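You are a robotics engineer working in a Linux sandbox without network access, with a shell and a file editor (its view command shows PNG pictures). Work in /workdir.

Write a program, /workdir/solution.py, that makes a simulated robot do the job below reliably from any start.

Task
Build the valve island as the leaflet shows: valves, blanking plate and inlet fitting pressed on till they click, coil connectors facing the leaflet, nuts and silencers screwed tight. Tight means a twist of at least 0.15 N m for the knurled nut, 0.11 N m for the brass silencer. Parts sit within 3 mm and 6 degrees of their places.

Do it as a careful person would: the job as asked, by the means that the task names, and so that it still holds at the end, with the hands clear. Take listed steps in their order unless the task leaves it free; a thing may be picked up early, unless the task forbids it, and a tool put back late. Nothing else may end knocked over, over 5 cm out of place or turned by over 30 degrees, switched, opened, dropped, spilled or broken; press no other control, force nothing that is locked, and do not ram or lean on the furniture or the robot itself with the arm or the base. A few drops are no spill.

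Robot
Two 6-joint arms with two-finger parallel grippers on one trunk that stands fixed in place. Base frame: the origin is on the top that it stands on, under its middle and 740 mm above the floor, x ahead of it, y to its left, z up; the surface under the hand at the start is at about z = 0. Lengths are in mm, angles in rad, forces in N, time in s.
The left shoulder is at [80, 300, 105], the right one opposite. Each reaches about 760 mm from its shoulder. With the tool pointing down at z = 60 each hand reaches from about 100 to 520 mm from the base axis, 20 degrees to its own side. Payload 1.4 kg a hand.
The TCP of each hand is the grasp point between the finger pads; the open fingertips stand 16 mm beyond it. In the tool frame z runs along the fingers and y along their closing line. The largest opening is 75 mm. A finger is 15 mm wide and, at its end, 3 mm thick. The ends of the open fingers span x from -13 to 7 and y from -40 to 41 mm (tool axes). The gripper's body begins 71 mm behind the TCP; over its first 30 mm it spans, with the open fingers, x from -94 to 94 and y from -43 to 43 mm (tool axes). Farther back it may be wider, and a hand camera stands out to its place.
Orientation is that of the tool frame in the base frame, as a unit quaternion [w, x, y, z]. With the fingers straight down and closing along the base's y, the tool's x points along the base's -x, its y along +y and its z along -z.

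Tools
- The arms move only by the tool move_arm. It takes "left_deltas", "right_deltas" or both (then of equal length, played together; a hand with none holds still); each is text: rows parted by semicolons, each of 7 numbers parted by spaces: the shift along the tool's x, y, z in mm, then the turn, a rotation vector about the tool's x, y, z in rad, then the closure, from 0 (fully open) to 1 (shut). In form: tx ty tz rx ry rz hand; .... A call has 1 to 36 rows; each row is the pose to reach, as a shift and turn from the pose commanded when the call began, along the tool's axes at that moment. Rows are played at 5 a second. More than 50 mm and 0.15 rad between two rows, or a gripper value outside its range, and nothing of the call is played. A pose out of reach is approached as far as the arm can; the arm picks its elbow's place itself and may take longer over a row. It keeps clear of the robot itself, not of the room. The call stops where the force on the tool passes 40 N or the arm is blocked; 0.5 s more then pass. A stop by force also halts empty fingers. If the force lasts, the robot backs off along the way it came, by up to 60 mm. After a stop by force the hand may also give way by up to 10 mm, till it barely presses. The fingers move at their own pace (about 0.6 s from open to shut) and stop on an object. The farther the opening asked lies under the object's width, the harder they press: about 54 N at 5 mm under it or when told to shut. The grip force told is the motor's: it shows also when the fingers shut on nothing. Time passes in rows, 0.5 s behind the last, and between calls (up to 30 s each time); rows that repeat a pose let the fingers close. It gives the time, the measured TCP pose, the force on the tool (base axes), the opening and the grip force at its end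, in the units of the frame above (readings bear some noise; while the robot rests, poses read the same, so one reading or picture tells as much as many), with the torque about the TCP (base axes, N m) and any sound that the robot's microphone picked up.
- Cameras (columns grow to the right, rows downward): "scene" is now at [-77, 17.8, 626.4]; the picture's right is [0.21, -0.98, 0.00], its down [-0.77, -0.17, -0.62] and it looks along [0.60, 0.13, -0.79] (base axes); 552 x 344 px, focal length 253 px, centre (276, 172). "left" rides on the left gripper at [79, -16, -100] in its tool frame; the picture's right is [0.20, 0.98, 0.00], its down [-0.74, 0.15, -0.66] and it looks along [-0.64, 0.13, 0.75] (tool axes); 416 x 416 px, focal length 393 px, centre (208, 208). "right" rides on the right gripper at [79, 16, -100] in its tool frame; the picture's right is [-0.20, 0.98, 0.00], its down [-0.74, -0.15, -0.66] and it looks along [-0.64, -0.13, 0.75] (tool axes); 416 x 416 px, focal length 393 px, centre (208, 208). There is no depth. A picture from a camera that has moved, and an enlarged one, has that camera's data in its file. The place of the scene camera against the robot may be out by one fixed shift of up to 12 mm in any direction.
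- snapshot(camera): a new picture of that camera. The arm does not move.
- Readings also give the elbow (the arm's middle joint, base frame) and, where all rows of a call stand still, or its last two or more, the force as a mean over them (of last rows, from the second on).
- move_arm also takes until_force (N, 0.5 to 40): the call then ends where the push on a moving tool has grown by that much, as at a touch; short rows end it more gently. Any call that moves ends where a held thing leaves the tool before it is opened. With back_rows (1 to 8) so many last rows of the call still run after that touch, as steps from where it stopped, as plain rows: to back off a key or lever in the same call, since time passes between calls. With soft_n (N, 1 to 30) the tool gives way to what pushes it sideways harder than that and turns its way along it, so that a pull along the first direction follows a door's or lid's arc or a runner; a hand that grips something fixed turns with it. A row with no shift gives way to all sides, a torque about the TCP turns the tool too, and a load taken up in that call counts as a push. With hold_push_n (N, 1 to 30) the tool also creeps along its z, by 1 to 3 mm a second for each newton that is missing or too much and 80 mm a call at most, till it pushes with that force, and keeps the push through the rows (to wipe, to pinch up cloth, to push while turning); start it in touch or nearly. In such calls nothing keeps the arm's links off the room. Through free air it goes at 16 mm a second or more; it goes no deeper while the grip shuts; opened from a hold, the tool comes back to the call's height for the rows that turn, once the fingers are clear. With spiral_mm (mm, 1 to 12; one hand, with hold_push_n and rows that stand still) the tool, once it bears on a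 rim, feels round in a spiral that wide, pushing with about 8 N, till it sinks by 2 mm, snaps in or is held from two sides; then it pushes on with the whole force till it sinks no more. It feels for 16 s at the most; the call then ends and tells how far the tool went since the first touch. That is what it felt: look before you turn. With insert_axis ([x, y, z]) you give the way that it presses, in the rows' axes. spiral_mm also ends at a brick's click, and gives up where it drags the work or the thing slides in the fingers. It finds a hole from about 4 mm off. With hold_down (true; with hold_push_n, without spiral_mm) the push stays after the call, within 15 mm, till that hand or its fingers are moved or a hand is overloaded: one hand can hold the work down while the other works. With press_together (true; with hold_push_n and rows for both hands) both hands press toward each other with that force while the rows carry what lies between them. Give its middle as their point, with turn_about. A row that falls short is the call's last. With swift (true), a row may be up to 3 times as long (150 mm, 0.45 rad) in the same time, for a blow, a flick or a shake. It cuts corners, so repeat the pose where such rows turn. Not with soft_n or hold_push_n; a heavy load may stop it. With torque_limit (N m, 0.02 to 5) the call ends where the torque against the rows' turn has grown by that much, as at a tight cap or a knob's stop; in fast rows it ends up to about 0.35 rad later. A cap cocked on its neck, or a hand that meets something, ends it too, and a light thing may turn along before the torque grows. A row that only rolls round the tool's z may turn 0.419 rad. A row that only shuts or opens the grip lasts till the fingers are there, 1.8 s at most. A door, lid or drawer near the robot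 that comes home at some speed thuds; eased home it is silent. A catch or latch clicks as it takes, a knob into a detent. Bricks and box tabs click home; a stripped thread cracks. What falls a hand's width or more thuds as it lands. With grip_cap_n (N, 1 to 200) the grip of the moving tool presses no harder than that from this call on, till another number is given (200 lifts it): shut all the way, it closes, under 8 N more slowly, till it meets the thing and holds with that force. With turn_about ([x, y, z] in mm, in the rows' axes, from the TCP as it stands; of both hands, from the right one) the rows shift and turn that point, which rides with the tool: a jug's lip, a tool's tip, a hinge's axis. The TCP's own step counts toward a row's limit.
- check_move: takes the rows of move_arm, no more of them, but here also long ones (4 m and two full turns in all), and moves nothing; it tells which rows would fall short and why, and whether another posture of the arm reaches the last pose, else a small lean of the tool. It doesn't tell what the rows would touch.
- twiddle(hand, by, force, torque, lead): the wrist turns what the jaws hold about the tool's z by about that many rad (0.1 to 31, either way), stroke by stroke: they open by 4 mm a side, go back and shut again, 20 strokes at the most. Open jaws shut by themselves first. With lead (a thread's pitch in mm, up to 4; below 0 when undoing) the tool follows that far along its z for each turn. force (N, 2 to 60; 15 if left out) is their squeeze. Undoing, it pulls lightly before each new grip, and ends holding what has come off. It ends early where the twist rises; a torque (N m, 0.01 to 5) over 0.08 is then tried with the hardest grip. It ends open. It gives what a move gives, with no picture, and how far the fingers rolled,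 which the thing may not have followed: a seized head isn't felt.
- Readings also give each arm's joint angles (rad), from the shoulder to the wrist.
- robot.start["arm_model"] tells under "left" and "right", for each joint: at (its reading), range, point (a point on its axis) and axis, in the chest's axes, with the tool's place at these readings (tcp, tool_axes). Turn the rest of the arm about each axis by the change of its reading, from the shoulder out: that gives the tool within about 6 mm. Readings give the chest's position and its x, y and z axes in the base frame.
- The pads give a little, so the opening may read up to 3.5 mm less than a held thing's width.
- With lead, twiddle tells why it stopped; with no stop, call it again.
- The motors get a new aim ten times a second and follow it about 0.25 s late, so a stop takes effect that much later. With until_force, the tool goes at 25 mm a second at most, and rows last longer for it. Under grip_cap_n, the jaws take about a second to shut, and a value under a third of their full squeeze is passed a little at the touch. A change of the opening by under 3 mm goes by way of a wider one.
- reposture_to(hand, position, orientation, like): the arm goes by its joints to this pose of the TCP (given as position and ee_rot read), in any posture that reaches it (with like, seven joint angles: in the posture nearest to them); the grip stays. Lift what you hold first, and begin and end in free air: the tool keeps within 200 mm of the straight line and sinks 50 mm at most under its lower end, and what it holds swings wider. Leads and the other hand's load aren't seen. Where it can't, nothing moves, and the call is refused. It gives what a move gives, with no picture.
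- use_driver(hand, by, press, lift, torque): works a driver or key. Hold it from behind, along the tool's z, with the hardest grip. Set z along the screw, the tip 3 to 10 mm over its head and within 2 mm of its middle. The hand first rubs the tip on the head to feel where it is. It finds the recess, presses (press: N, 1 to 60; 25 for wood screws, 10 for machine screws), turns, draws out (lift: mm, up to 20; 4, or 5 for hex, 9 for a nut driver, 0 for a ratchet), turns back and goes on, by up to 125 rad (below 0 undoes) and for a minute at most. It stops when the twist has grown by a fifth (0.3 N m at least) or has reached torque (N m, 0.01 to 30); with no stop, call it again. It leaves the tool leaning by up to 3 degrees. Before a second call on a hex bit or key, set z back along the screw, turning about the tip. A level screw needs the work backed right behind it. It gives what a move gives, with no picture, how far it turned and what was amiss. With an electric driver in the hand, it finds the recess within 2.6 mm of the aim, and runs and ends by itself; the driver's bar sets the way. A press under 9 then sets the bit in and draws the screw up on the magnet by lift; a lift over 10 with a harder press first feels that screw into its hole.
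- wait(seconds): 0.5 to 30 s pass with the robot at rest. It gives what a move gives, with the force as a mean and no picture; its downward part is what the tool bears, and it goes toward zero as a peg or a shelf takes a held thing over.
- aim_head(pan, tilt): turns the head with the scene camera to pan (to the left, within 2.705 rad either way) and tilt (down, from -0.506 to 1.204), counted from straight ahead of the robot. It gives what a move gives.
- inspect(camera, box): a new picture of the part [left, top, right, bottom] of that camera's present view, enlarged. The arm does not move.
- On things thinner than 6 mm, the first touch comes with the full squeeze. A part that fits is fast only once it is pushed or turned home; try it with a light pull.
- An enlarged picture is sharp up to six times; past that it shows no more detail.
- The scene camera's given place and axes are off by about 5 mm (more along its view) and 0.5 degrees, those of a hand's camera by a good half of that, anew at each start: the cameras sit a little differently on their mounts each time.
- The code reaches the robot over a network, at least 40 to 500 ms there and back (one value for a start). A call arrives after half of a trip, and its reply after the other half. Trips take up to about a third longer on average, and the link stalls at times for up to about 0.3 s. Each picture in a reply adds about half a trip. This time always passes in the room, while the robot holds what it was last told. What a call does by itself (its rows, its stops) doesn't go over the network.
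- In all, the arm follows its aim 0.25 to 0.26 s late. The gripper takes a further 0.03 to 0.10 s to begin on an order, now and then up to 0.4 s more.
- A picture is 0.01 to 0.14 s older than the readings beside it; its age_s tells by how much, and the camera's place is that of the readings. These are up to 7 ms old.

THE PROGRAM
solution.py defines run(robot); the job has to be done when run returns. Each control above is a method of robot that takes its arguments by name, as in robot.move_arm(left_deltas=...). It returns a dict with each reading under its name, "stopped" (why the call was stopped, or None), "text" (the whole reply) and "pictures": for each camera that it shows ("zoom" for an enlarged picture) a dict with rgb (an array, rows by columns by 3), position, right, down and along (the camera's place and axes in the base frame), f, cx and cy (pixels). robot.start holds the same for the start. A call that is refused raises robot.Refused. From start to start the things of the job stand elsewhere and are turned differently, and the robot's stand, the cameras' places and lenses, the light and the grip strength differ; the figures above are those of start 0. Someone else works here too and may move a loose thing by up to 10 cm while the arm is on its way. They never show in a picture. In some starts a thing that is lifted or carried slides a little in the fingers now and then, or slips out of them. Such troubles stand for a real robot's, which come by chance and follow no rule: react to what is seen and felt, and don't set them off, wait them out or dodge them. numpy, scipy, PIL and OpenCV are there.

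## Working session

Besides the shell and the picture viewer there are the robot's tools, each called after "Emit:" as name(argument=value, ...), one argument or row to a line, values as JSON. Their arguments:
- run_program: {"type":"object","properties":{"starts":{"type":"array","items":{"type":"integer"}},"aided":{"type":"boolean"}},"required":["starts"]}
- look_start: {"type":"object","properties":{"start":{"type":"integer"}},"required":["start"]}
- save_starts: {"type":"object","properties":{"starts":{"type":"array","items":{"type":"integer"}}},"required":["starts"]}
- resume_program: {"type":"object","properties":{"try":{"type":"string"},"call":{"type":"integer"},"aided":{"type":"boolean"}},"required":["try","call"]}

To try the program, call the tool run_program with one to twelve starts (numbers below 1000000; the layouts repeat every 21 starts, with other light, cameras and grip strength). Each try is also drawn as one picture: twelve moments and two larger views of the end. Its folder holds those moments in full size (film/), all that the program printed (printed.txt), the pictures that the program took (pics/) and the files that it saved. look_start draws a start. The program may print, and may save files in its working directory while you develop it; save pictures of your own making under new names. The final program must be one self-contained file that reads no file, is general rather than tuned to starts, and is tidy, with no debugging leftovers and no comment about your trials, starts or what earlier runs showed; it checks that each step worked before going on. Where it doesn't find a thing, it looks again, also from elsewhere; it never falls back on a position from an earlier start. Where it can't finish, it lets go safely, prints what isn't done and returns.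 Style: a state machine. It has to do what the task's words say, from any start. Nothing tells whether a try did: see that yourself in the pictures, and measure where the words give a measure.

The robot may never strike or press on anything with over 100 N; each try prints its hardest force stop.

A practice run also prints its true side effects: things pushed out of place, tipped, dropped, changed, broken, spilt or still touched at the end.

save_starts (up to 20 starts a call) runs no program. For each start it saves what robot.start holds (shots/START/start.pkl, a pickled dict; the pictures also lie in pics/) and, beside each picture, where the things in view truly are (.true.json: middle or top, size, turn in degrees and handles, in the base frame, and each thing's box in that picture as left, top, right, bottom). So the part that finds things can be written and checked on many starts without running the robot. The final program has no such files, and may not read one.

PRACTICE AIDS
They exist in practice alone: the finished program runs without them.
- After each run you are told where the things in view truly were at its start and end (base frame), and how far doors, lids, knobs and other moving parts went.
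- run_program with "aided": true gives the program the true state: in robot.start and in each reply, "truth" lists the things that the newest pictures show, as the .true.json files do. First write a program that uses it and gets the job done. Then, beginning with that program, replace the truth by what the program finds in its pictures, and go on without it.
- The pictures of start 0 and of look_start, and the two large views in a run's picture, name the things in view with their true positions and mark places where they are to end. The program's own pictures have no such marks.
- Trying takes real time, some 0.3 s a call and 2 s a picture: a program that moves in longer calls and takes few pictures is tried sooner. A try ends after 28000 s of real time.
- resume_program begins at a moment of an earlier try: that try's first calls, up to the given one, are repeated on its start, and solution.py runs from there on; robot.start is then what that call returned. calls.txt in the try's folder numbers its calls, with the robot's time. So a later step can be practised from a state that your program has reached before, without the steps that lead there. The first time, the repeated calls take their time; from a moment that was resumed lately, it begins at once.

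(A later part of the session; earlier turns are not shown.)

```bash
cd /workdir; cat src/d_fit.py src/e_arm.py
```

```text
# ----------------------------------------------------------------------------------------------------------
# Pictures, and fitting a shape's edges to them
# ----------------------------------------------------------------------------------------------------------

TONES = np.array([[0.33, 0.34, 0.33], [1.0, 0, -1.0], [-0.5, 1.0, -0.5]], np.float32).T


class Picture:
    """A picture, and its camera's pose in whatever frame the shapes are fitted in."""

    def __init__(self, data, camera=None):
        self.rgb, self.f = np.ascontiguousarray(data["rgb"]), float(data["f"])
        self.middle = np.array([data["cx"], data["cy"]]) - 0.5
        self.size = np.array(self.rgb.shape[1::-1])
        if camera is None:
            u, _, v = np.linalg.svd(np.array([data["right"], data["down"], data["along"]]).T)
            camera = pose(u @ v, data["position"])
        self.camera = camera
        self._tones = None

    @property
    def eye(self):
        return self.camera[:3, 3]

    @property
    def tones(self):
        """Logarithmic brightness and two colour differences, so that edges count alike in light and shade."""
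        if self._tones is None:
            tones = np.log(self.rgb.astype(np.float32) + 14) @ TONES
            self._tones = np.dstack([cv2.GaussianBlur(tones[..., 0], (0, 0), 0.7),
                                     cv2.GaussianBlur(tones[..., 1:], (0, 0), 1.1)])
        return self._tones

    def project(self, points):
        local = (np.asarray(points, float) - self.eye) @ self.camera[:3, :3]
        return self.middle + self.f * local[..., :2] / np.maximum(local[..., 2:], 1.0)

    def rays(self, pixels):
        xy = (np.asarray(pixels, float) - self.middle) / self.f
        return np.concatenate([xy, np.ones_like(xy[..., :1])], -1) @ self.camera[:3, :3].T

    def on_level(self, pixels, z):
        rays = self.rays(pixels)
        return self.eye + rays * ((z - self.eye[2]) / np.minimum(rays[..., 2:], -1e-3))

    def shows(self, pixels, margin=0):
        return ((pixels >= margin) & (pixels <= self.size - 1 - margin)).all(-1)

    def scale(self, point):
        """Pixels to the mm at a point."""
        return self.f / max((point - self.eye) @ self.camera[:3, 2], 30.0)

    def reduced(self, factor):
        rgb = cv2.resize(self.rgb, None, fx=factor, fy=factor, interpolation=cv2.INTER_AREA)
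        cx, cy = (self.middle + 0.5) * factor
        return Picture({"rgb": rgb, "f": self.f * factor, "cx": cx, "cy": cy}, self.camera)


def sample(image, pixels):
    return cv2.remap(image, np.asarray(pixels, np.float32), None, cv2.INTER_LINEAR, borderMode=cv2.BORDER_REPLICATE)


def edge_points(shape, T, picture, covers=(), spacing=5.0):
    """Points on the edges that the picture should show, and the edges' directions, in the shape's frame.

    covers: (shape, pose, margin) of the things that may be in the way.
    """
    eye = apply(inv(T), picture.eye)
    edges = shape.seen_edges(eye)
    way = edges[:, 1] - edges[:, 0]
    nearest = np.clip(np.sum((eye - edges[:, 0]) * way, 1) / np.sum(way * way, 1), 0, 1)
    sight = edges[:, 0] + nearest[:, None] * way - eye
    share = norm(np.cross(way, unit(sight))) * picture.f / norm(sight) / spacing
    ends = np.cumsum(share)
    stops = np.arange(0.5, ends[-1])
    which = np.searchsorted(ends, stops)
    points = edges[which, 1] - way[which] * ((ends[which] - stops) / share[which])[:, None]
    keep = picture.shows(picture.project(apply(T, points)), 3)
    points, which = points[keep], which[keep]
    keep = ~shape.hides(points, eye, -0.08)
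    for other, place, margin in covers:
        keep &= ~other.hides(apply(inv(place) @ T, points), apply(inv(place), picture.eye), margin)
    return points[keep] + edges[which[keep], 2], unit(way[which[keep]])


def edge_normals(picture, points, ways):
    pixels = picture.project(points)
    along = unit(picture.project(points + 0.1 * ways) - pixels)
    return pixels, np.c_[-along[:, 1], along[:, 0]]


def find_steps(picture, pixels, normals, reach):
    """The three strongest steps in tone across each edge point: their offsets in pixels and their strengths."""
    across = np.arange(-reach - 2, reach + 3)
    line = pixels[:, None] + across[None, :, None] * normals[:, None]
    side = np.c_[normals[:, 1], -normals[:, 0]][:, None]
    profile = sum(sample(picture.tones, line + k * side) for k in (-1.6, 0, 1.6)) / 3
    step = norm(profile[:, 2:] - profile[:, :-2])
    before, here, after = step[:, :-2], step[:, 1:-1], step[:, 2:]
    strength = np.where((here >= before) & (here > after), here, 0)
    place = across[2:-2] + 0.5 * (before - after) / np.minimum(before - 2 * here + after, -1e-6)
    best = np.argsort(-strength, 1)[:, :3]
    return np.take_along_axis(place, best, 1), np.take_along_axis(strength, best, 1)


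class Fit:
    """A fitted pose, the share of the edge points that found an edge, their number, and the pose's spread."""

    def __init__(self, T, support, count, spread):
        self.T, self.support, self.count, self.spread = T, support, count, spread


def fit_edges(shape, T, pictures, sigma, covers=(), reach=2.5, prior=None, rounds=5):
    """Moves the pose T till the shape's edges lie on those of the pictures.

    sigma: the spread of the prior pose (three shifts, three turns), or its 6 x 6 inverse covariance.
    reach: how far, in mm, the edges may lie from where T puts them.
    """
    prior = T if prior is None else prior
    sigma = np.asarray(sigma, float)
    stiffness = sigma if sigma.ndim == 2 else np.diag(sigma ** -2.0)
    normal_matrix, support, count = stiffness, 0.0, 0
    for turn in range(rounds):
        views = []
        for picture in pictures:
            points, ways = edge_points(shape, T, picture, covers)
            if len(points) < 4:
                continue
            world = apply(T, points)
            pixels, normals = edge_normals(picture, world, ways @ T[:3, :3].T)
            scale = picture.scale(world.mean(0))
            fine = max(0.6, 0.1 * scale)
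            width = fine * max(reach * scale / 2 / fine, 1) ** (1 - turn / max(rounds - 1, 1))
            places, strengths = find_steps(picture, pixels, normals, int(2.2 * width + 2))
            merit = np.clip((strengths - 0.02) / 0.06, 0, 1) * np.clip(strengths / 0.25, 0, 1) ** 0.5
            views.append((picture, points, pixels, normals, places, merit, width, fine))
        if not views:
            break
        for _ in range(3):
            normal_matrix, gradient = stiffness.copy(), -stiffness @ offset(T, prior)
            found = count = 0
            for picture, points, pixels, normals, places, merit, width, fine in views:
                world = apply(T, points)
                now = picture.project(world)
                misses = places - np.sum((now - pixels) * normals, 1)[:, None]
                weights = merit / (1 + (misses / width) ** 2 / 2) ** 2
                pick = weights.argmax(1)[:, None]
                miss, weight = (np.take_along_axis(a, pick, 1)[:, 0] for a in (misses, weights))
                depth = (world - picture.eye) @ picture.camera[:3, 2]
                pull = np.c_[normals * picture.f, -np.sum(normals * (now - picture.middle), 1)]
                pull = pull @ picture.camera[:3, :3].T / depth[:, None]
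                J = np.c_[pull, np.cross(world - T[:3, 3], pull)]
                found += np.sum((np.abs(miss) < 2 * fine) & (weight > 0.02))
                count += len(miss)
                weight = weight / (1.5 * width) ** 2
                normal_matrix += J.T @ (J * weight[:, None])
                gradient += J.T @ (weight * miss)
            T = nudge(T, np.linalg.solve(normal_matrix, gradient))
            support = found / count
    return Fit(T, support, count, np.linalg.inv(normal_matrix))


def slide_scores(shape, T, picture, span, grain, covers=()):
    """How well the shape's edges meet the picture's when slid by up to span mm, in steps of about grain mm.

    Gives the scores and, for each, the slide in pixels.
    """
    points, ways = edge_points(shape, T, picture, covers, spacing=7.0)
    if len(points) < 10:
        return np.zeros((1, 1)), np.zeros((1, 1, 2))
    world = apply(T, points)
    pixels, normals = edge_normals(picture, world, ways @ T[:3, :3].T)
    scale = picture.scale(world.mean(0))
    k = max(1, int(round(grain * scale)))
    n = int(span * scale / k) + 1
    tones = picture.tones[:picture.size[1] // k * k, :picture.size[0] // k * k]
    small = cv2.resize(tones, tuple(picture.size // k), interpolation=cv2.INTER_AREA)
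    gx, gy = (cv2.Sobel(small, cv2.CV_32F, *d, scale=0.25) for d in ((1, 0), (0, 1)))
    maps = []
    for a in np.arange(12) * math.pi / 12:
        across, along = norm(gx * math.cos(a) + gy * math.sin(a)), norm(gy * math.cos(a) - gx * math.sin(a))
        maps.append(np.pad(np.clip(across - 1.5 * along, 0, None) / (across + 0.15), n + 1))
    bins = np.round(np.arctan2(normals[:, 1], normals[:, 0]) * 12 / math.pi).astype(int) % 12
    scores = np.zeros((2 * n + 1, 2 * n + 1), np.float32)
    for (u, v), b in zip(((pixels + 0.5) // k).astype(int) + 1, bins):
        scores += maps[b][v:v + 2 * n + 1, u:u + 2 * n + 1]
    steps = np.arange(-n, n + 1) * k
    return scores / len(points), np.dstack(np.meshgrid(steps, steps))


def swing(T, picture, point, slide):
    """T turned about the camera, so that a point moves in the picture by slide."""
    R = align(unit(point - picture.eye), unit(picture.rays(picture.project(point) + slide)))
    return pose(R, picture.eye - R @ picture.eye) @ T


def zoom_box(whole, points, margin):
    """The part of a camera's whole view that holds the points and a margin in mm, enlarged six times at most."""
    points = np.atleast_2d(points)
    pixels = whole.project(points)
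    grow = margin * whole.scale(points.mean(0))
    low, high = (pixels.min(0) - grow).clip(0, whole.size), (pixels.max(0) + grow).clip(0, whole.size)
    half = whole.size / 2 * np.clip(((high - low) / whole.size).max(), 1 / 6, 1)
    centre = ((low + high) / 2).clip(half, whole.size - half)
    return [int(round(v)) for v in (*(centre - half), *(centre + half))]


# ----------------------------------------------------------------------------------------------------------
# The arms
# ----------------------------------------------------------------------------------------------------------

UPPER_ARM, FOREARM, FOREARM_BEND, WRIST_LINK = 264.0, math.hypot(245, 60), math.atan2(60, 245), 74.0
SHOULDER_OUT, SHOULDER_UP = 20.0, 105.0
WRIST_TO_TCP = np.array([44.0, 0.0, 166.3])
FULL_OPENING = 75.0

# What separates the true arm from its motors: six joint offsets, a shift and a tilt of its foot against the head
# camera's view, and the sag of the three pitch joints. The robot's readings are set to be right in one posture.
ERROR_USUAL = np.r_[0, 0, 0, -4.5 * DEG, np.zeros(10)]
ERROR_SPREAD = np.r_[np.array([1, 1, 1, 2.5, 1.5, 1.5]) * DEG, 9, 9, 5, np.array([0.4, 0.4, 0.4, 0.4, 0.5]) * DEG]
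TRUE_POSTURE = np.array([0.0, 0.44, 1.33, 1.38, 0.0, 0.0])

# The joints are springs (N mm per rad) with friction: they stop short of their aim, and a pulse must pass a floor.
STIFFNESS = np.array([80, 80, 80, 40, 10, 6]) * 1000.0
FRICTION_LAG = np.array([0.33, 0.95, 1.0, 0.62, 0.62, 0.65]) * DEG
PULSE_FLOOR, PULSE_GAIN = np.array([0.5, 1.6, 1.3, 0.8, 0.85, 0.85]) * DEG, np.array([1.3, 1.8, 1.5, 1.9, 2.2, 2.1])


class Trouble(Exception):
    """A step did not work; the state machine decides what to do about it."""


def quaternion_matrix(q):
    q = np.asarray(q, float)
    return rot(unit(q[1:]) * 2 * math.atan2(norm(q[1:]), q[0]))


def matrix_quaternion(T):
    v = rotvec(T)
    return [math.cos(norm(v) / 2), *map(float, unit(v) * math.sin(norm(v) / 2))]


class Arm:
    """One arm. Its joints q are: azimuth, shoulder, elbow, wrist pitch, wrist swing and roll, alike on both sides."""

    def __init__(self, robot, side):
        self.robot, self.side = robot, side
        self.sign = -1 if side == "left" else 1
        self.foot = np.r_[robot.start["arm_model"][side]["point"][0][:2], 0.0]
        ranges = np.array(robot.start["arm_model"][side]["range"])[[0, 1, 3, 4, 5, 6]]
        ranges[0], ranges[4] = np.sort(self.sign * ranges[0]), ranges[4] - math.pi / 2
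        self.low, self.high = ranges.T
        self.errors, self.bias = ERROR_USUAL.copy(), self.reading_bias(ERROR_USUAL)
        self.sightings = []
        self.opening, self.heard = FULL_OPENING, ""
        self.table = self.load = None
        self.note(robot.start)
        self.commanded = self.told
        self.mount = self.told_mount = inv(self.told) @ Picture(robot.start["pictures"][side]).camera

    # Kinematics

    def link_poses(self, q):
        """The upper arm at the shoulder, the forearm at the elbow, the wrist, and the tool."""
        turn = rz(q[0])
        upper = pose(turn @ ry(q[1]), self.foot + turn @ [SHOULDER_OUT, 0, SHOULDER_UP])
        fore = upper @ pose(ry(q[2]), (0, 0, UPPER_ARM))
        wrist = fore @ pose(ry(q[3]), (-FOREARM * math.sin(FOREARM_BEND), 0, FOREARM * math.cos(FOREARM_BEND)))
        hand = rx(q[4]) @ rz(q[5])
        return upper, fore, wrist, wrist @ pose(hand, hand @ WRIST_TO_TCP + WRIST_LINK * UP)

    def tool_pose(self, q):
        return self.link_poses(q)[3]

    def joints_for(self, T):
        """The inverse of tool_pose, for one pose or many; where one is out of reach, the arm stretches toward it."""
        x, y, z = (T[..., :3, 3] - T[..., :3, :3] @ WRIST_TO_TCP - self.foot).T
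        radius, rows = np.hypot(x, y), np.swapaxes(T.T, 0, 1)
        ahead, aside = (x * rows[0] + y * rows[1]) / radius, (x * rows[1] - y * rows[0]) / radius
        pitch = np.arctan2(ahead[2], rows[2, 2]) % (2 * math.pi)
        out, up = radius - SHOULDER_OUT - WRIST_LINK * np.sin(pitch), z - SHOULDER_UP - WRIST_LINK * np.cos(pitch)
        cosine = (out * out + up * up - UPPER_ARM ** 2 - FOREARM ** 2) / (2 * UPPER_ARM * FOREARM)
        bend = np.arccos(np.clip(cosine, -1, 1))
        shoulder = np.arctan2(out, up) - np.arctan2(FOREARM * np.sin(bend), UPPER_ARM + FOREARM * np.cos(bend))
        elbow = bend + FOREARM_BEND
        return np.array([np.arctan2(y, x), shoulder, elbow, pitch - shoulder - elbow,
                         -np.arcsin(np.clip(aside[2], -1, 1)), np.arctan2(aside[0], aside[1])]).T

    @staticmethod
    def joint_errors(q, errors):
        levers = np.sin(np.cumsum(q[..., 1:4], -1) - [0, FOREARM_BEND, 0]) - [0, 1, 0]
        loads = levers @ np.array([[1, 0, 0], [0.5, 1, 0], [0.2, 0.4, 1]])
        return errors[:6] + (errors[11:] * loads) @ np.eye(3, 6, 1)

    def foot_error(self, errors):
        R = rx(errors[9]) @ ry(errors[10])
        return pose(R, self.foot + errors[6:9] - R @ self.foot)

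    def reading_bias(self, errors):
        """The shift from the tool's pose as told to where the motors alone would put it."""
        q = TRUE_POSTURE
        return shift(*(self.tool_pose(q) - self.tool_pose(q + self.joint_errors(q, errors)))[:3, 3])

    def true_pose(self, q, errors=None):
        errors = self.errors if errors is None else errors
        return self.foot_error(errors) @ self.tool_pose(q + self.joint_errors(q, errors))

    def postures(self, T):
        """The joints that truly bring the tool to one pose or many, and the least room that they have to their ends."""
        true = self.joints_for(inv(self.foot_error(self.errors)) @ T)
        q = true - self.joint_errors(true - self.errors[:6], self.errors)
        to_straight = np.minimum(true, q)[..., 2] - FOREARM_BEND
        return q, np.minimum(np.minimum(q - self.low, self.high - q).min(-1), to_straight / 4 - DEG)

    def solve(self, T, margin=DEG):
        q, room = self.postures(T)
        if np.min(room) < margin:
            raise Trouble("a pose is out of reach")
        return q

    def above(self, T, heights):
        """Postures at these heights over the pose T; the tool leans away from the arm's foot where it has to."""
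        across = np.cross(unit((T[:3, 3] - self.foot) * [1, 1, 0]), UP)
        leaning = np.array([nudge(T, np.r_[0, 0, 0, across * lean * DEG]) for lean in range(45)])
        options = (self.postures(shift(z=height) @ leaning) for height in heights)
        return [q[np.argmax(np.minimum(room, 2.5 * DEG))] for q, room in options]

    def body(self, q, opening):
        """The shapes of the fingers, the gripper, the camera, the wrist, the forearm and the upper arm."""
        poses = self.foot_error(self.errors) @ np.array(self.link_poses(q + self.joint_errors(q, self.errors)))
        hand = (finger_shape(round(opening)), GRIPPER, CAMERAS[self.side])
        return [(shape, poses[3]) for shape in hand] + list(zip(LINKS, poses))[::-1]

    def jacobian(self, q, point=(0, 0, 0)):
        """Shift of a point of the tool, and turn of the tool, for each joint."""
        at = shift(*point)
        here = self.true_pose(q) @ at
        return np.array([offset(self.true_pose(q + d) @ at, here) for d in 1e-5 * np.eye(6)]).T / 1e-5

    @property
    def q(self):
        return self.joints_for(self.bias @ self.told)

    @property
    def aim(self):
        return self.joints_for(self.bias @ self.commanded)

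    @property
    def tool(self):
        return self.true_pose(self.q)

    def learn(self, tool, spread):
        """Takes in where the camera says that the tool truly is, and fits the arm's errors to all such sightings."""
        spread = spread + np.diag(np.array([0.8, 0.8, 0.8, 0.004, 0.004, 0.004]) ** 2)
        others = [s for s in self.sightings if norm(offset(s[0], self.told) * [1, 1, 1, 200, 200, 200]) > 20]
        self.sightings = others[:4] + others[4:][-12:] + [(self.told, tool, np.linalg.inv(np.linalg.cholesky(spread)))]

        def misses(scaled):
            errors = ERROR_USUAL + scaled * ERROR_SPREAD
            bias = self.reading_bias(errors)
            return np.array([white @ offset(T, self.true_pose(self.joints_for(bias @ told), errors))
                             for told, T, white in self.sightings])

        scaled = (self.errors - ERROR_USUAL) / ERROR_SPREAD
        for turn in range(3):
            miss = misses(scaled)
            trust = 1 / np.sqrt(1 + (norm(miss) / 6) ** 2) if turn else np.ones(len(miss))
            J = np.array([((misses(scaled + d) - miss) * trust[:, None]).ravel() / 1e-4
                          for d in 1e-4 * np.eye(len(scaled))]).T
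            scaled = scaled - np.linalg.solve(J.T @ J + np.eye(len(scaled)),
                                              J.T @ (miss * trust[:, None]).ravel() + scaled)
        self.errors = ERROR_USUAL + scaled * ERROR_SPREAD
        self.bias = self.reading_bias(self.errors)

    # Readings and pictures

    def note(self, reply):
        self.told = pose(quaternion_matrix(reply[self.side + "_ee_rot"]), reply[self.side + "_position"])
        self.width, self.squeeze = reply[self.side + "_gripper_width"], reply[self.side + "_grasp_force"]
        self.force, self.moment = np.array(reply[self.side + "_ft_force"]), np.array(reply[self.side + "_moment"])
        self.text, self.stopped = reply["text"], reply["stopped"]
        self.heard += "".join(line for line in self.text.lower().splitlines() if line.startswith("heard"))

    def picture(self, points=None, margin=0.0):
        """A picture of the hand's camera, enlarged round these points of the base frame if any are given."""
        if points is None:
            picture = Picture(self.robot.snapshot(camera=self.side)["pictures"][self.side])
        else:
            whole = Picture(self.robot.start["pictures"][self.side], self.tool @ self.mount)
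            reply = self.robot.inspect(camera=self.side, box=zoom_box(whole, points, margin))
            picture = Picture(reply["pictures"]["zoom"])
        self.told = picture.camera @ inv(self.told_mount)
        picture.camera = self.tool @ self.mount
        return picture

    def covers(self, margin=1.0):
        """The hand itself, as something that hides edges from its camera."""
        return [(finger_shape(round(self.width, 1)), self.tool, margin)]

    def find_fingers(self):
        """Finds the camera's true place on the hand from the open fingertips."""
        tool = self.tool
        pictures = [self.picture(apply(tool, [[0, side * self.width / 2, 6]]), 18) for side in (-1, 1)]
        fit = fit_edges(Shape(finger_shape(self.width).solids[:2]), tool, pictures, [3, 3, 3, 1e-5, 1e-5, 1e-5],
                        reach=5, rounds=7)
        if fit.support > 0.4:
            self.mount = inv(fit.T) @ tool @ self.mount
        return fit.support > 0.4

    # Moving

    def anchor(self):
        """Makes the pose that the arm stands in the commanded one, so that the next rows start from a known pose."""
        T = self.commanded = inv(self.bias) @ self.tool_pose(np.clip(self.q, self.low + DEG, self.high - DEG))
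        try:
            self.note(self.robot.reposture_to(hand=self.side, position=T[:3, 3].tolist(),
                                              orientation=matrix_quaternion(T)))
        except self.robot.Refused:
            return False
        return True

    def rows(self, path, openings):
        back = inv(self.bias @ self.commanded)
        steps = [back @ self.tool_pose(q) for q in path]
        return "; ".join(" ".join(f"{v:.6f}" for v in (*D[:3, 3], *rotvec(D), 1 - opening / FULL_OPENING))
                         for D, opening in zip(steps, openings))

    def in_steps(self, path, stride=42.0):
        """The path with as many joint postures put between as the length of a row asks for."""
        steps, last = [], self.aim
        for q in path:
            n = 1
            while True:
                between = np.linspace(last, q, n + 1)
                poses = [self.tool_pose(b) for b in between]
                moves = np.array([offset(b, a) for a, b in zip(poses, poses[1:])])
                excess = max(norm(moves[:, :3]).max() / stride, norm(moves[:, 3:]).max() / 0.14)
                if excess <= 1:
                    break
                n = max(n + 1, int(n * excess))
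            steps += list(between[1:])
            last = q
        return steps

    def play(self, path, opening=None, stride=42.0, **options):
        """Commands a row of joint postures. False if the arm fell short."""
        steps = self.in_steps([np.clip(q, self.low + 0.004, self.high - 0.004) for q in path], stride)
        wanted = np.atleast_1d(self.opening if opening is None else opening).clip(0, FULL_OPENING)
        openings = np.r_[wanted, np.full(len(steps) - len(wanted), wanted[-1])]
        for i in range(0, len(steps), 36):
            rows = self.rows(steps[i:i + 36], openings[i:i + 36])
            self.note(self.robot.move_arm(**{self.side + "_deltas": rows}, **options))
            self.commanded = inv(self.bias) @ self.tool_pose(steps[i:i + 36][-1])
            self.opening = float(openings[i:i + 36][-1])
            if self.stopped or "out of reach" in self.text:
                self.commanded = self.told
                if self.stopped:
                    raise Trouble(f"the {self.side} arm was stopped: {self.stopped}")
                return False
        return True

    def settle(self, T, point=(0, 0, 0), across=0.4, along=1.0, turn=1.0 * DEG):
        """Brings a point of the tool to where the pose T has it, within so much across and along the vertical.

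        Friction holds a joint against small commands, so it is tapped along by short pulses, and only as many
        joints as the remaining miss needs are moved.
        """
        boost = np.ones(6)
        for _ in range(16):
            miss = offset(T @ shift(*point), self.tool @ shift(*point))
            sideways = 0 if norm(miss[:2]) > 1.0 or norm(miss[3:]) > 0.7 * turn else 4
            if norm(miss[3:]) > turn:
                joints = [0, 1, 2, 3, 4, 5]
            elif abs(miss[2]) > along:
                joints = [sideways, 1, 3]
            elif norm(miss[:2]) > across:
                joints = [sideways, 3]
            else:
                return True
            q, step = self.q, np.zeros(6)
            J = self.jacobian(q, point)[:len(joints), joints]
            step[joints] = np.linalg.lstsq(J, miss[:len(joints)], rcond=None)[0]
            step *= min(1.0, 2.5 * DEG / np.abs(step).max())
            size = np.abs(step)
            kick = (PULSE_FLOOR * boost * (size > 0.03 * DEG) + PULSE_GAIN * size).clip(0, size + PULSE_FLOOR * 2.4)
            if not self.play([q + np.sign(step) * kick, q + step]):
                return False
            short = (size - (self.q - q) * np.sign(step)) * (size > 0.03 * DEG)
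            boost = (boost + (short / (size + 0.1 * DEG)).clip(-1, 1) * 0.22).clip(0.6, 1.8)
        return False

    def line(self, start, end, step):
        """Joint postures along the straight way between two true poses of the tool."""
        d = offset(end, start)
        n = int(max(norm(d[:3]) / step, norm(d[3:]) / 0.1)) + 1
        return self.solve(np.array([nudge(start, d * (i + 1) / n) for i in range(n)]), 0.0)

    def follow(self, path, **options):
        """Plays a path with each joint sent ahead by what friction holds it back."""
        moves = np.diff([self.q, *path], axis=0)
        ahead = list(path + np.clip(moves / (0.4 * DEG), -1, 1) * FRICTION_LAG * 0.85)
        return self.play(ahead + [ahead[-1], path[-1]], **options)

    def dip(self, depth):
        """Lowers the tool by the shoulder alone, which keeps it from drifting sideways; below zero it rises."""
        q, shoulder = self.q, np.eye(6)[1]
        angle = -depth / self.jacobian(q)[2, 1]
        shares = np.linspace(0, 1, int(abs(depth) / 2) + 2)[1:]
        self.play([q + shoulder * (np.sign(angle) * FRICTION_LAG[1] + angle * share) for share in shares])

    def pushing(self, q, force, point):
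        """The aim with which a point of the tool bears down with this force while the joints stand at q."""
        return q - self.jacobian(q, point)[2] * force / STIFFNESS

    def push(self, force, point):
        aim = self.pushing(self.q, force, point)
        self.play([*np.linspace(self.aim, aim, 4)[1:], aim])

    def grip(self, openings, force=200.0):
        """Moves the fingers through these openings while the joints rest where they are."""
        return self.play([self.q] * len(openings), openings, grip_cap_n=force)
```

```bash
cd /workdir; cat src/f_see.py src/g_parts.py
```

```text
# ----------------------------------------------------------------------------------------------------------
# Finding the manifold and reading the leaflet
# ----------------------------------------------------------------------------------------------------------

def plane_pixels(picture, T, xs, ys):
    """Where a grid in the x-y plane of the pose T lies in the picture."""
    x, y = np.meshgrid(xs, ys)
    return picture.project(apply(T, np.dstack([x, y, 0 * x])))


def search(shape, T, picture, point, span, turns=(0,), covers=(), grain=1.5):
    """The pose near T, turned about the vertical through a point and slid in the picture, that fits best."""
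    found = []
    for turn in turns:
        turned = pose(rz(turn), point - rz(turn) @ point) @ T
        scores, slides = slide_scores(shape, turned, picture, span, grain, covers)
        best = np.unravel_index(scores.argmax(), scores.shape)
        found.append((scores[best], swing(turned, picture, point, slides[best])))
    return max(found, key=lambda f: f[0])[1]


def spot_manifold(picture):
    """A rough pose of the manifold, up to a half turn, from its row of dark gaskets; None if there is no such row."""
    grain = 4.0
    xs, ys = np.arange(-200, 1000, grain), np.arange(-800, 800, grain)
    plan = sample(picture.tones[..., 0], plane_pixels(picture, shift(z=DECK), xs, ys))
    grid = np.dstack(np.meshgrid(*[np.arange(-38, 39) * grain] * 2))
    found = []
    for yaw in np.arange(0, math.pi, 5 * DEG):
        along, across = np.abs(grid @ rz(yaw)[:2, :2]).transpose(2, 0, 1)
        pitch = STATIONS[1] - STATIONS[0]
        inside = ((along < 2.5 * pitch + 8) & (across < 32)).astype(np.float32)
        stripes = inside * np.clip(-3 * np.cos(2 * math.pi * along / pitch), -1, 1).astype(np.float32)
        stripes -= inside * stripes.sum() / inside.sum()
        match, mean, square = (cv2.filter2D(image, -1, kernel / inside.sum())
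                               for image, kernel in ((plan, stripes), (plan, inside), (plan * plan, inside)))
        match /= np.sqrt(np.maximum(square - mean * mean, 0) + 0.02)
        row, column = np.unravel_index(match.argmax(), match.shape)
        found.append((match.max(), pose(rz(yaw), (xs[column], ys[row], 0))))
    match, T = max(found, key=lambda f: f[0])
    return T if match > 0.45 else None


def find_leaflet(picture, M):
    """The pose of the sheet that leans behind the manifold, or None."""
    fits = []
    for x in (0, -100, 100):
        guess = M @ pose(rx(SHEET_SLOPE), (x, 230, 5))
        T = search(SHEET, guess, picture, apply(guess, SHEET.centre), 90, np.arange(-12, 13, 6) * DEG, grain=8)
        T = pose(rz(yaw_of(T)) @ rx(SHEET_SLOPE), picture.on_level(picture.project(T[:3, 3]), 5))
        fits.append(fit_edges(SHEET, T, [picture], [40, 40, 3, 0.01, 0.01, 0.2], reach=25, rounds=8))
    best = max(fits, key=lambda f: f.support)
    return best.T if best.support > 0.75 else None


def read_order(picture, sheet):
    """The kinds of part on the five stations as the leaflet's view from above has them, or None."""
    panel = sample(picture.tones, plane_pixels(picture, sheet, np.arange(90, 204, 0.4), np.arange(88, 42, -0.4)))
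    panel = cv2.GaussianBlur(panel - np.median(panel, (0, 1)), (0, 0), 1.5)
    ink = cv2.morphologyEx(np.uint8(panel[..., 0] < -0.15), cv2.MORPH_OPEN, np.ones((11, 11)))
    count, _, boxes, _ = cv2.connectedComponentsWithStats(ink)
    if count < 2:
        return None
    left, top, width, height, _ = max(boxes[1:], key=lambda b: b[4])
    spots = [left + width / 2 - 0.5, top + height / 2 - 0.5] + np.c_[STATIONS, np.full(5, 13)] * width / 414
    tones = sample(panel, spots[None])[0, :, 1:]
    inks = {"blue": (-0.7, -0.05), "red": (0.7, -0.35), "green": (-0.2, 0.4), "yellow": (0.8, 0.2), "plate": (0, 0)}
    misfits = sorted((norm(tones - [inks[kind] for kind in order]).sum(), order) for order in itertools.permutations(inks))
    return misfits[0][1] if misfits[1][0] - misfits[0][0] > 0.15 and 200 < width < 250 else None


class Head:
    """The scene camera."""

    def __init__(self, robot):
        self.robot, self.whole = robot, Picture(robot.start["pictures"]["scene"])

    def snapshot(self):
        self.whole = Picture(self.robot.snapshot(camera="scene")["pictures"]["scene"])
        return self.whole

    def face(self, point):
        way = point - self.whole.eye
        self.robot.aim_head(pan=float(np.clip(math.atan2(way[1], way[0]), -2.0, 2.0)),
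                            tilt=min(math.atan2(-way[2], norm(way[:2])), 1.2))
        return self.snapshot()

    def picture(self, points, margin):
        """A picture enlarged round these points; the head turns if they are not all in view."""
        points = np.atleast_2d(points)
        if not self.whole.shows(self.whole.project(points), margin * self.whole.scale(points.mean(0))).all():
            self.face(points.mean(0))
        return Picture(self.robot.inspect(camera="scene", box=zoom_box(self.whole, points, margin))["pictures"]["zoom"])


# ----------------------------------------------------------------------------------------------------------
# Finding the loose parts
# ----------------------------------------------------------------------------------------------------------

# Each material's tones against the table's: in full light, in shade, and their spread.
MATERIALS = {
    "table": ((0.12, 0, 0), (-0.6, 0.02, 0), (0.12, 0.05, 0.03)),
    "white": ((0.45, -0.33, -0.03), (0.9, -0.35, -0.03), (0.18, 0.06, 0.03)),
    "steel": ((0.1, -0.37, -0.035), (-0.25, -0.1, -0.01), (0.28, 0.06, 0.03)),
    "grey": ((-0.3, -0.35, -0.05), (-0.8, -0.15, -0.03), (0.15, 0.06, 0.03)),
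    "black": ((-0.8, -0.3, -0.04), (-1.5, 0.05, 0), (0.22, 0.13, 0.045)),
    "blue": ((-0.25, -1.25, -0.07), (-1.05, -0.7, -0.11), (0.25, 0.15, 0.06)),
    "azure": ((0.2, -1.15, 0), (-0.7, -1.0, -0.09), (0.2, 0.15, 0.06)),
    "green": ((-0.4, -0.58, 0.48), (-1.15, -0.2, 0.33), (0.25, 0.13, 0.1)),
    "red": ((-0.45, 0.7, -0.47), (-1.2, 0.9, -0.4), (0.25, 0.18, 0.07)),
    "orange": ((-0.1, 0.6, -0.24), (-0.9, 0.65, -0.17), (0.2, 0.15, 0.05)),
    "yellow": ((-0.15, 0.75, 0.32), (-0.85, 1.1, 0.38), (0.25, 0.2, 0.08)),
    "bronze": ((0.15, 0.28, 0.08), (-0.8, 0.4, 0.09), (0.2, 0.07, 0.03)),
    "brass": ((-0.2, 0.5, 0.15), (-0.9, 0.9, 0.24), (0.3, 0.18, 0.06)),
}
COLOURLESS = ("white", "steel", "grey", "black")
DOUBTFUL, CERTAIN = 0.1, 0.22


def table_colour(picture, M):
    """The table's colour to this camera, taken from beside the manifold."""
    pixels = plane_pixels(picture, M, np.arange(-220, 221, 6), np.r_[-130:-70:4, 65:100:4]).reshape(-1, 2)
    colours = sample(picture.rgb, pixels[None, picture.shows(pixels)])[0] + 1.0
    colours = colours[colours[:, 0] > 0.6 * np.percentile(colours[:, 0], 80)]
    return np.median(colours, 0).astype(np.float32)


def fill(canvas, pixels, value):
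    cv2.fillConvexPoly(canvas, cv2.convexHull((pixels.clip(-2e4, 2e4) * 16).astype(np.int32)), value, shift=4)


def window(image, corner, shape):
    return cv2.warpAffine(image, np.c_[np.eye(2), -corner], tuple(shape[::-1]), flags=cv2.INTER_NEAREST)


def disc(radius):
    return cv2.getStructuringElement(cv2.MORPH_ELLIPSE, (2 * int(radius) + 1,) * 2)


class Evidence:
    """For each material, a map of how much each pixel speaks for it (up to 1) or against it (down to -1)."""

    def __init__(self, picture, table, centre, known):
        self.full, self.known = picture, known
        self.picture = picture = picture.reduced(min(1.0, 0.8 / picture.scale(centre)))
        self.scale = picture.scale(centre)
        ratio = picture.rgb / table
        tones = np.log(ratio + 0.05) @ TONES
        bare = (np.abs(tones[..., 1:]) < [0.12, 0.06]).all(-1, keepdims=True) * ratio[..., 1:2] ** 2 + np.float32(1e-5)
        around = (2 * int(45 * self.scale) + 1,) * 2
        ratio = ratio * cv2.blur(bare, around)[..., None] / cv2.blur((ratio - 1) * (bare - 1e-5) + bare, around)
        tones = np.log((ratio + 0.12) / 1.12) @ TONES
        likely = {}
        for name, (light, shade, spread) in MATERIALS.items():
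            x, way = ((tones - light) / spread).astype(np.float32), np.float32(np.subtract(shade, light) / spread)
            x -= np.clip(x @ way / (way @ way), 0, 1)[..., None] * way
            likely[name] = (1 + np.sum(x * x, -1) / 5) ** -3
        likely["steel"] = np.maximum(likely["steel"], 0.8 * likely["white"])
        best = np.max(list(likely.values()), 0) + 0.02
        table = likely.pop("table") / best
        self.for_, self.table = {name: p / best for name, p in likely.items()}, table
        self.covered = np.zeros(table.shape, bool)
        for shape, T, margin in known:
            self.explain(shape, T, margin)
        wide = cv2.morphologyEx(np.uint8((table < 0.5) & ~self.covered), cv2.MORPH_OPEN, disc(32 * self.scale))
        self.strike(cv2.dilate(wide, disc(3 * self.scale)) > 0, COLOURLESS)

    def strike(self, mask, names):
        self.covered |= mask
        self.maps = {}
        for name in names:
            self.for_[name][mask] = 0

    def explain(self, shape, T, margin):
        """Takes away what a known thing accounts for."""
        for colour in {s.colour for s in shape.solids}:
            mask = np.zeros(self.table.shape, np.uint8)
            for solid in shape.solids:
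                corners = apply(T, solid.corners)
                if solid.colour == colour and ((corners - self.picture.eye) @ self.picture.camera[:3, 2]).max() > 30:
                    fill(mask, self.picture.project(corners), 1)
            if mask.any():
                names = self.for_ if colour == "any" else (*COLOURLESS, colour or "black")
                self.strike(cv2.dilate(mask, disc(margin * self.scale + 0.5)) > 0, names)

    def __getitem__(self, name):
        if name not in self.maps:
            strange = (1 - np.maximum(self.for_[name], self.table)) * ~self.covered
            self.maps[name] = self.for_[name] - self.table - 0.3 * strange
        return self.maps[name]

    def paint(self, shape, T):
        """The shape's materials, a small canvas with their numbers from 1 on, and its corner in the picture."""
        eye, k = apply(inv(T), self.picture.eye), shape.stack_axis
        patches = [(s.corners, s.colour) for s in sorted(shape.solids, key=lambda s: -abs(eye[k] - s.centre[k]))]
        patches = [(self.picture.project(apply(T, ring)), name) for ring, name in patches + shape.seen_marks(eye)]
        pixels, names = np.vstack([p for p, _ in patches]), sorted({name for _, name in patches})
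        corner = np.floor(pixels.min(0))
        canvas = np.zeros((pixels.max(0) - corner + 2).clip(1, 400).astype(int)[::-1], np.uint8)
        for patch, name in patches:
            fill(canvas, patch - corner - 0.4 * unit(patch - patch.mean(0)), names.index(name) + 1)
        return names, canvas, corner

    def match(self, shape, T, span=0.0):
        """Slides a shape over the table by up to span mm. Gives its best score in mm2, its area and its pose there."""
        (names, canvas, corner), n = self.paint(shape, T), int(span * self.scale)
        scores = sum(cv2.matchTemplate(window(self[name], corner - n, np.add(canvas.shape, 2 * n)),
                                       np.float32(canvas == i + 1), cv2.TM_CCORR) for i, name in enumerate(names))
        middle = apply(T, shape.centre)
        moved = self.picture.on_level(self.picture.project(middle) + cv2.minMaxLoc(scores)[3] - n, middle[2]) - middle
        return scores.max() / self.scale ** 2, np.count_nonzero(canvas) / self.scale ** 2, shift(*moved) @ T

    def stands_out(self, shape, T):
        """From 0 to 1, how far the shape is ringed by bare table."""
        (_, canvas, corner), n = self.paint(shape, T), int(5 * self.scale) + 2
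        inside = np.pad(np.uint8(canvas > 0), n)
        ring = cv2.dilate(inside, disc(n)) > cv2.dilate(inside, disc(n / 2))
        return float(window(self.table, corner - n, ring.shape)[ring].mean()) if ring.any() else 0.0

    def denies(self, shape, T):
        """Whether the picture shows bare table where the shape should be."""
        _, canvas, corner = self.paint(shape, T)
        return canvas.any() and window(self.table, corner, canvas.shape)[canvas > 0].mean() > 0.75

    def seeds(self, kind):
        """The places over the table where there is a patch of this part's colour."""
        shape = SHAPES[kind]
        blurred = cv2.GaussianBlur(self[MAIN_COLOUR[kind]].clip(0), (0, 0), 0.25 * shape.radius * self.scale)
        peaks = (blurred > 0.3) & (blurred >= cv2.dilate(blurred, disc(0.7 * shape.radius * self.scale)))
        return self.picture.on_level(np.argwhere(peaks)[:, ::-1], min(0.7 * shape.high[2], 22))


class Part:
    """A loose part as it was last seen: the area in mm2 that spoke for it, and how well it fitted, from 0 to 1."""

    def __init__(self, kind, T, score, quality):
        self.kind, self.shape, self.T, self.score, self.quality = kind, SHAPES[kind], T, score, quality

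    @property
    def middle(self):
        return apply(self.T, self.shape.centre)

    @property
    def merit(self):
        return self.score * self.quality

    def overlaps(self, other):
        return norm(self.middle - other.middle) < 14 or gap([(self.shape, self.T)], [(other.shape, other.T)], 0) < -3


def guess_poses(evidence, kind, seed):
    """The few ways to lie near the seed that suit the picture's colours best."""
    shape, guesses = SHAPES[kind], []
    for rest in rest_poses(kind):
        yaws = [0] if kind in ROUND and abs(rest[2, 2]) > 0.9 else np.arange(12) * 30 * DEG
        guesses += [evidence.match(shape, pose(rz(yaw), seed * [1, 1, 0]) @ rest, 8 + 0.5 * shape.radius) for yaw in yaws]
    guesses.sort(key=lambda g: -g[0] * (1.1 if upright(g[2]) else 1))
    poses = []
    for score, area, T in guesses[:5]:
        if score > 0.15 * area and score > 0.75 * guesses[0][0]:
            for step in (0,) if kind in ROUND and abs(T[2, 2]) > 0.9 else (10, 4):
                middle = apply(T, shape.centre)
                turned = [pose(rz(a * DEG), middle - rz(a * DEG) @ middle) @ T for a in {-step, 0, step}]
                T = max((evidence.match(shape, U, 5) for U in turned), key=lambda g: g[0])[2]
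            if all(norm(offset(T, other)[3:]) > 15 * DEG for other in poses):
                poses.append(T)
    return poses


def upright(T):
    return T[2, 2] > 0.95


def rate(evidence, kind, fit):
    score, area, _ = evidence.match(SHAPES[kind], fit.T)
    score *= fit.support * (1 if upright(fit.T) else 0.85)
    ring = min(1.0, evidence.stands_out(SHAPES[kind], fit.T) / 0.6)
    return Part(kind, fit.T, score, score / max(area, 1) * ring ** (1.5 if MAIN_COLOUR[kind] in COLOURLESS else 0.5))


def find_parts(evidence, kinds, centre, radius):
    """The parts of these kinds that lie on the table within a radius of the centre."""
    candidates, found = [], []
    for kind in kinds:
        for seed in evidence.seeds(kind):
            if norm((seed - centre)[:2]) < radius + SHAPES[kind].radius:
                candidates += [(kind, fit_edges(SHAPES[kind], T, [evidence.full], [3, 3, 0.5, 0.004, 0.004, 0.08],
                                                evidence.known, reach=3, rounds=4))
                               for T in guess_poses(evidence, kind, seed)]
    while True:
        parts = [rate(evidence, kind, fit) for kind, fit in candidates]
        parts = [p for p in parts if p.quality > DOUBTFUL and not any(p.overlaps(other) for other in found)]
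        if not parts:
            return [p for p in found if norm((p.middle - centre)[:2]) < radius]
        found.append(max(parts, key=lambda p: p.score))
        evidence.explain(found[-1].shape, found[-1].T, 2)
```

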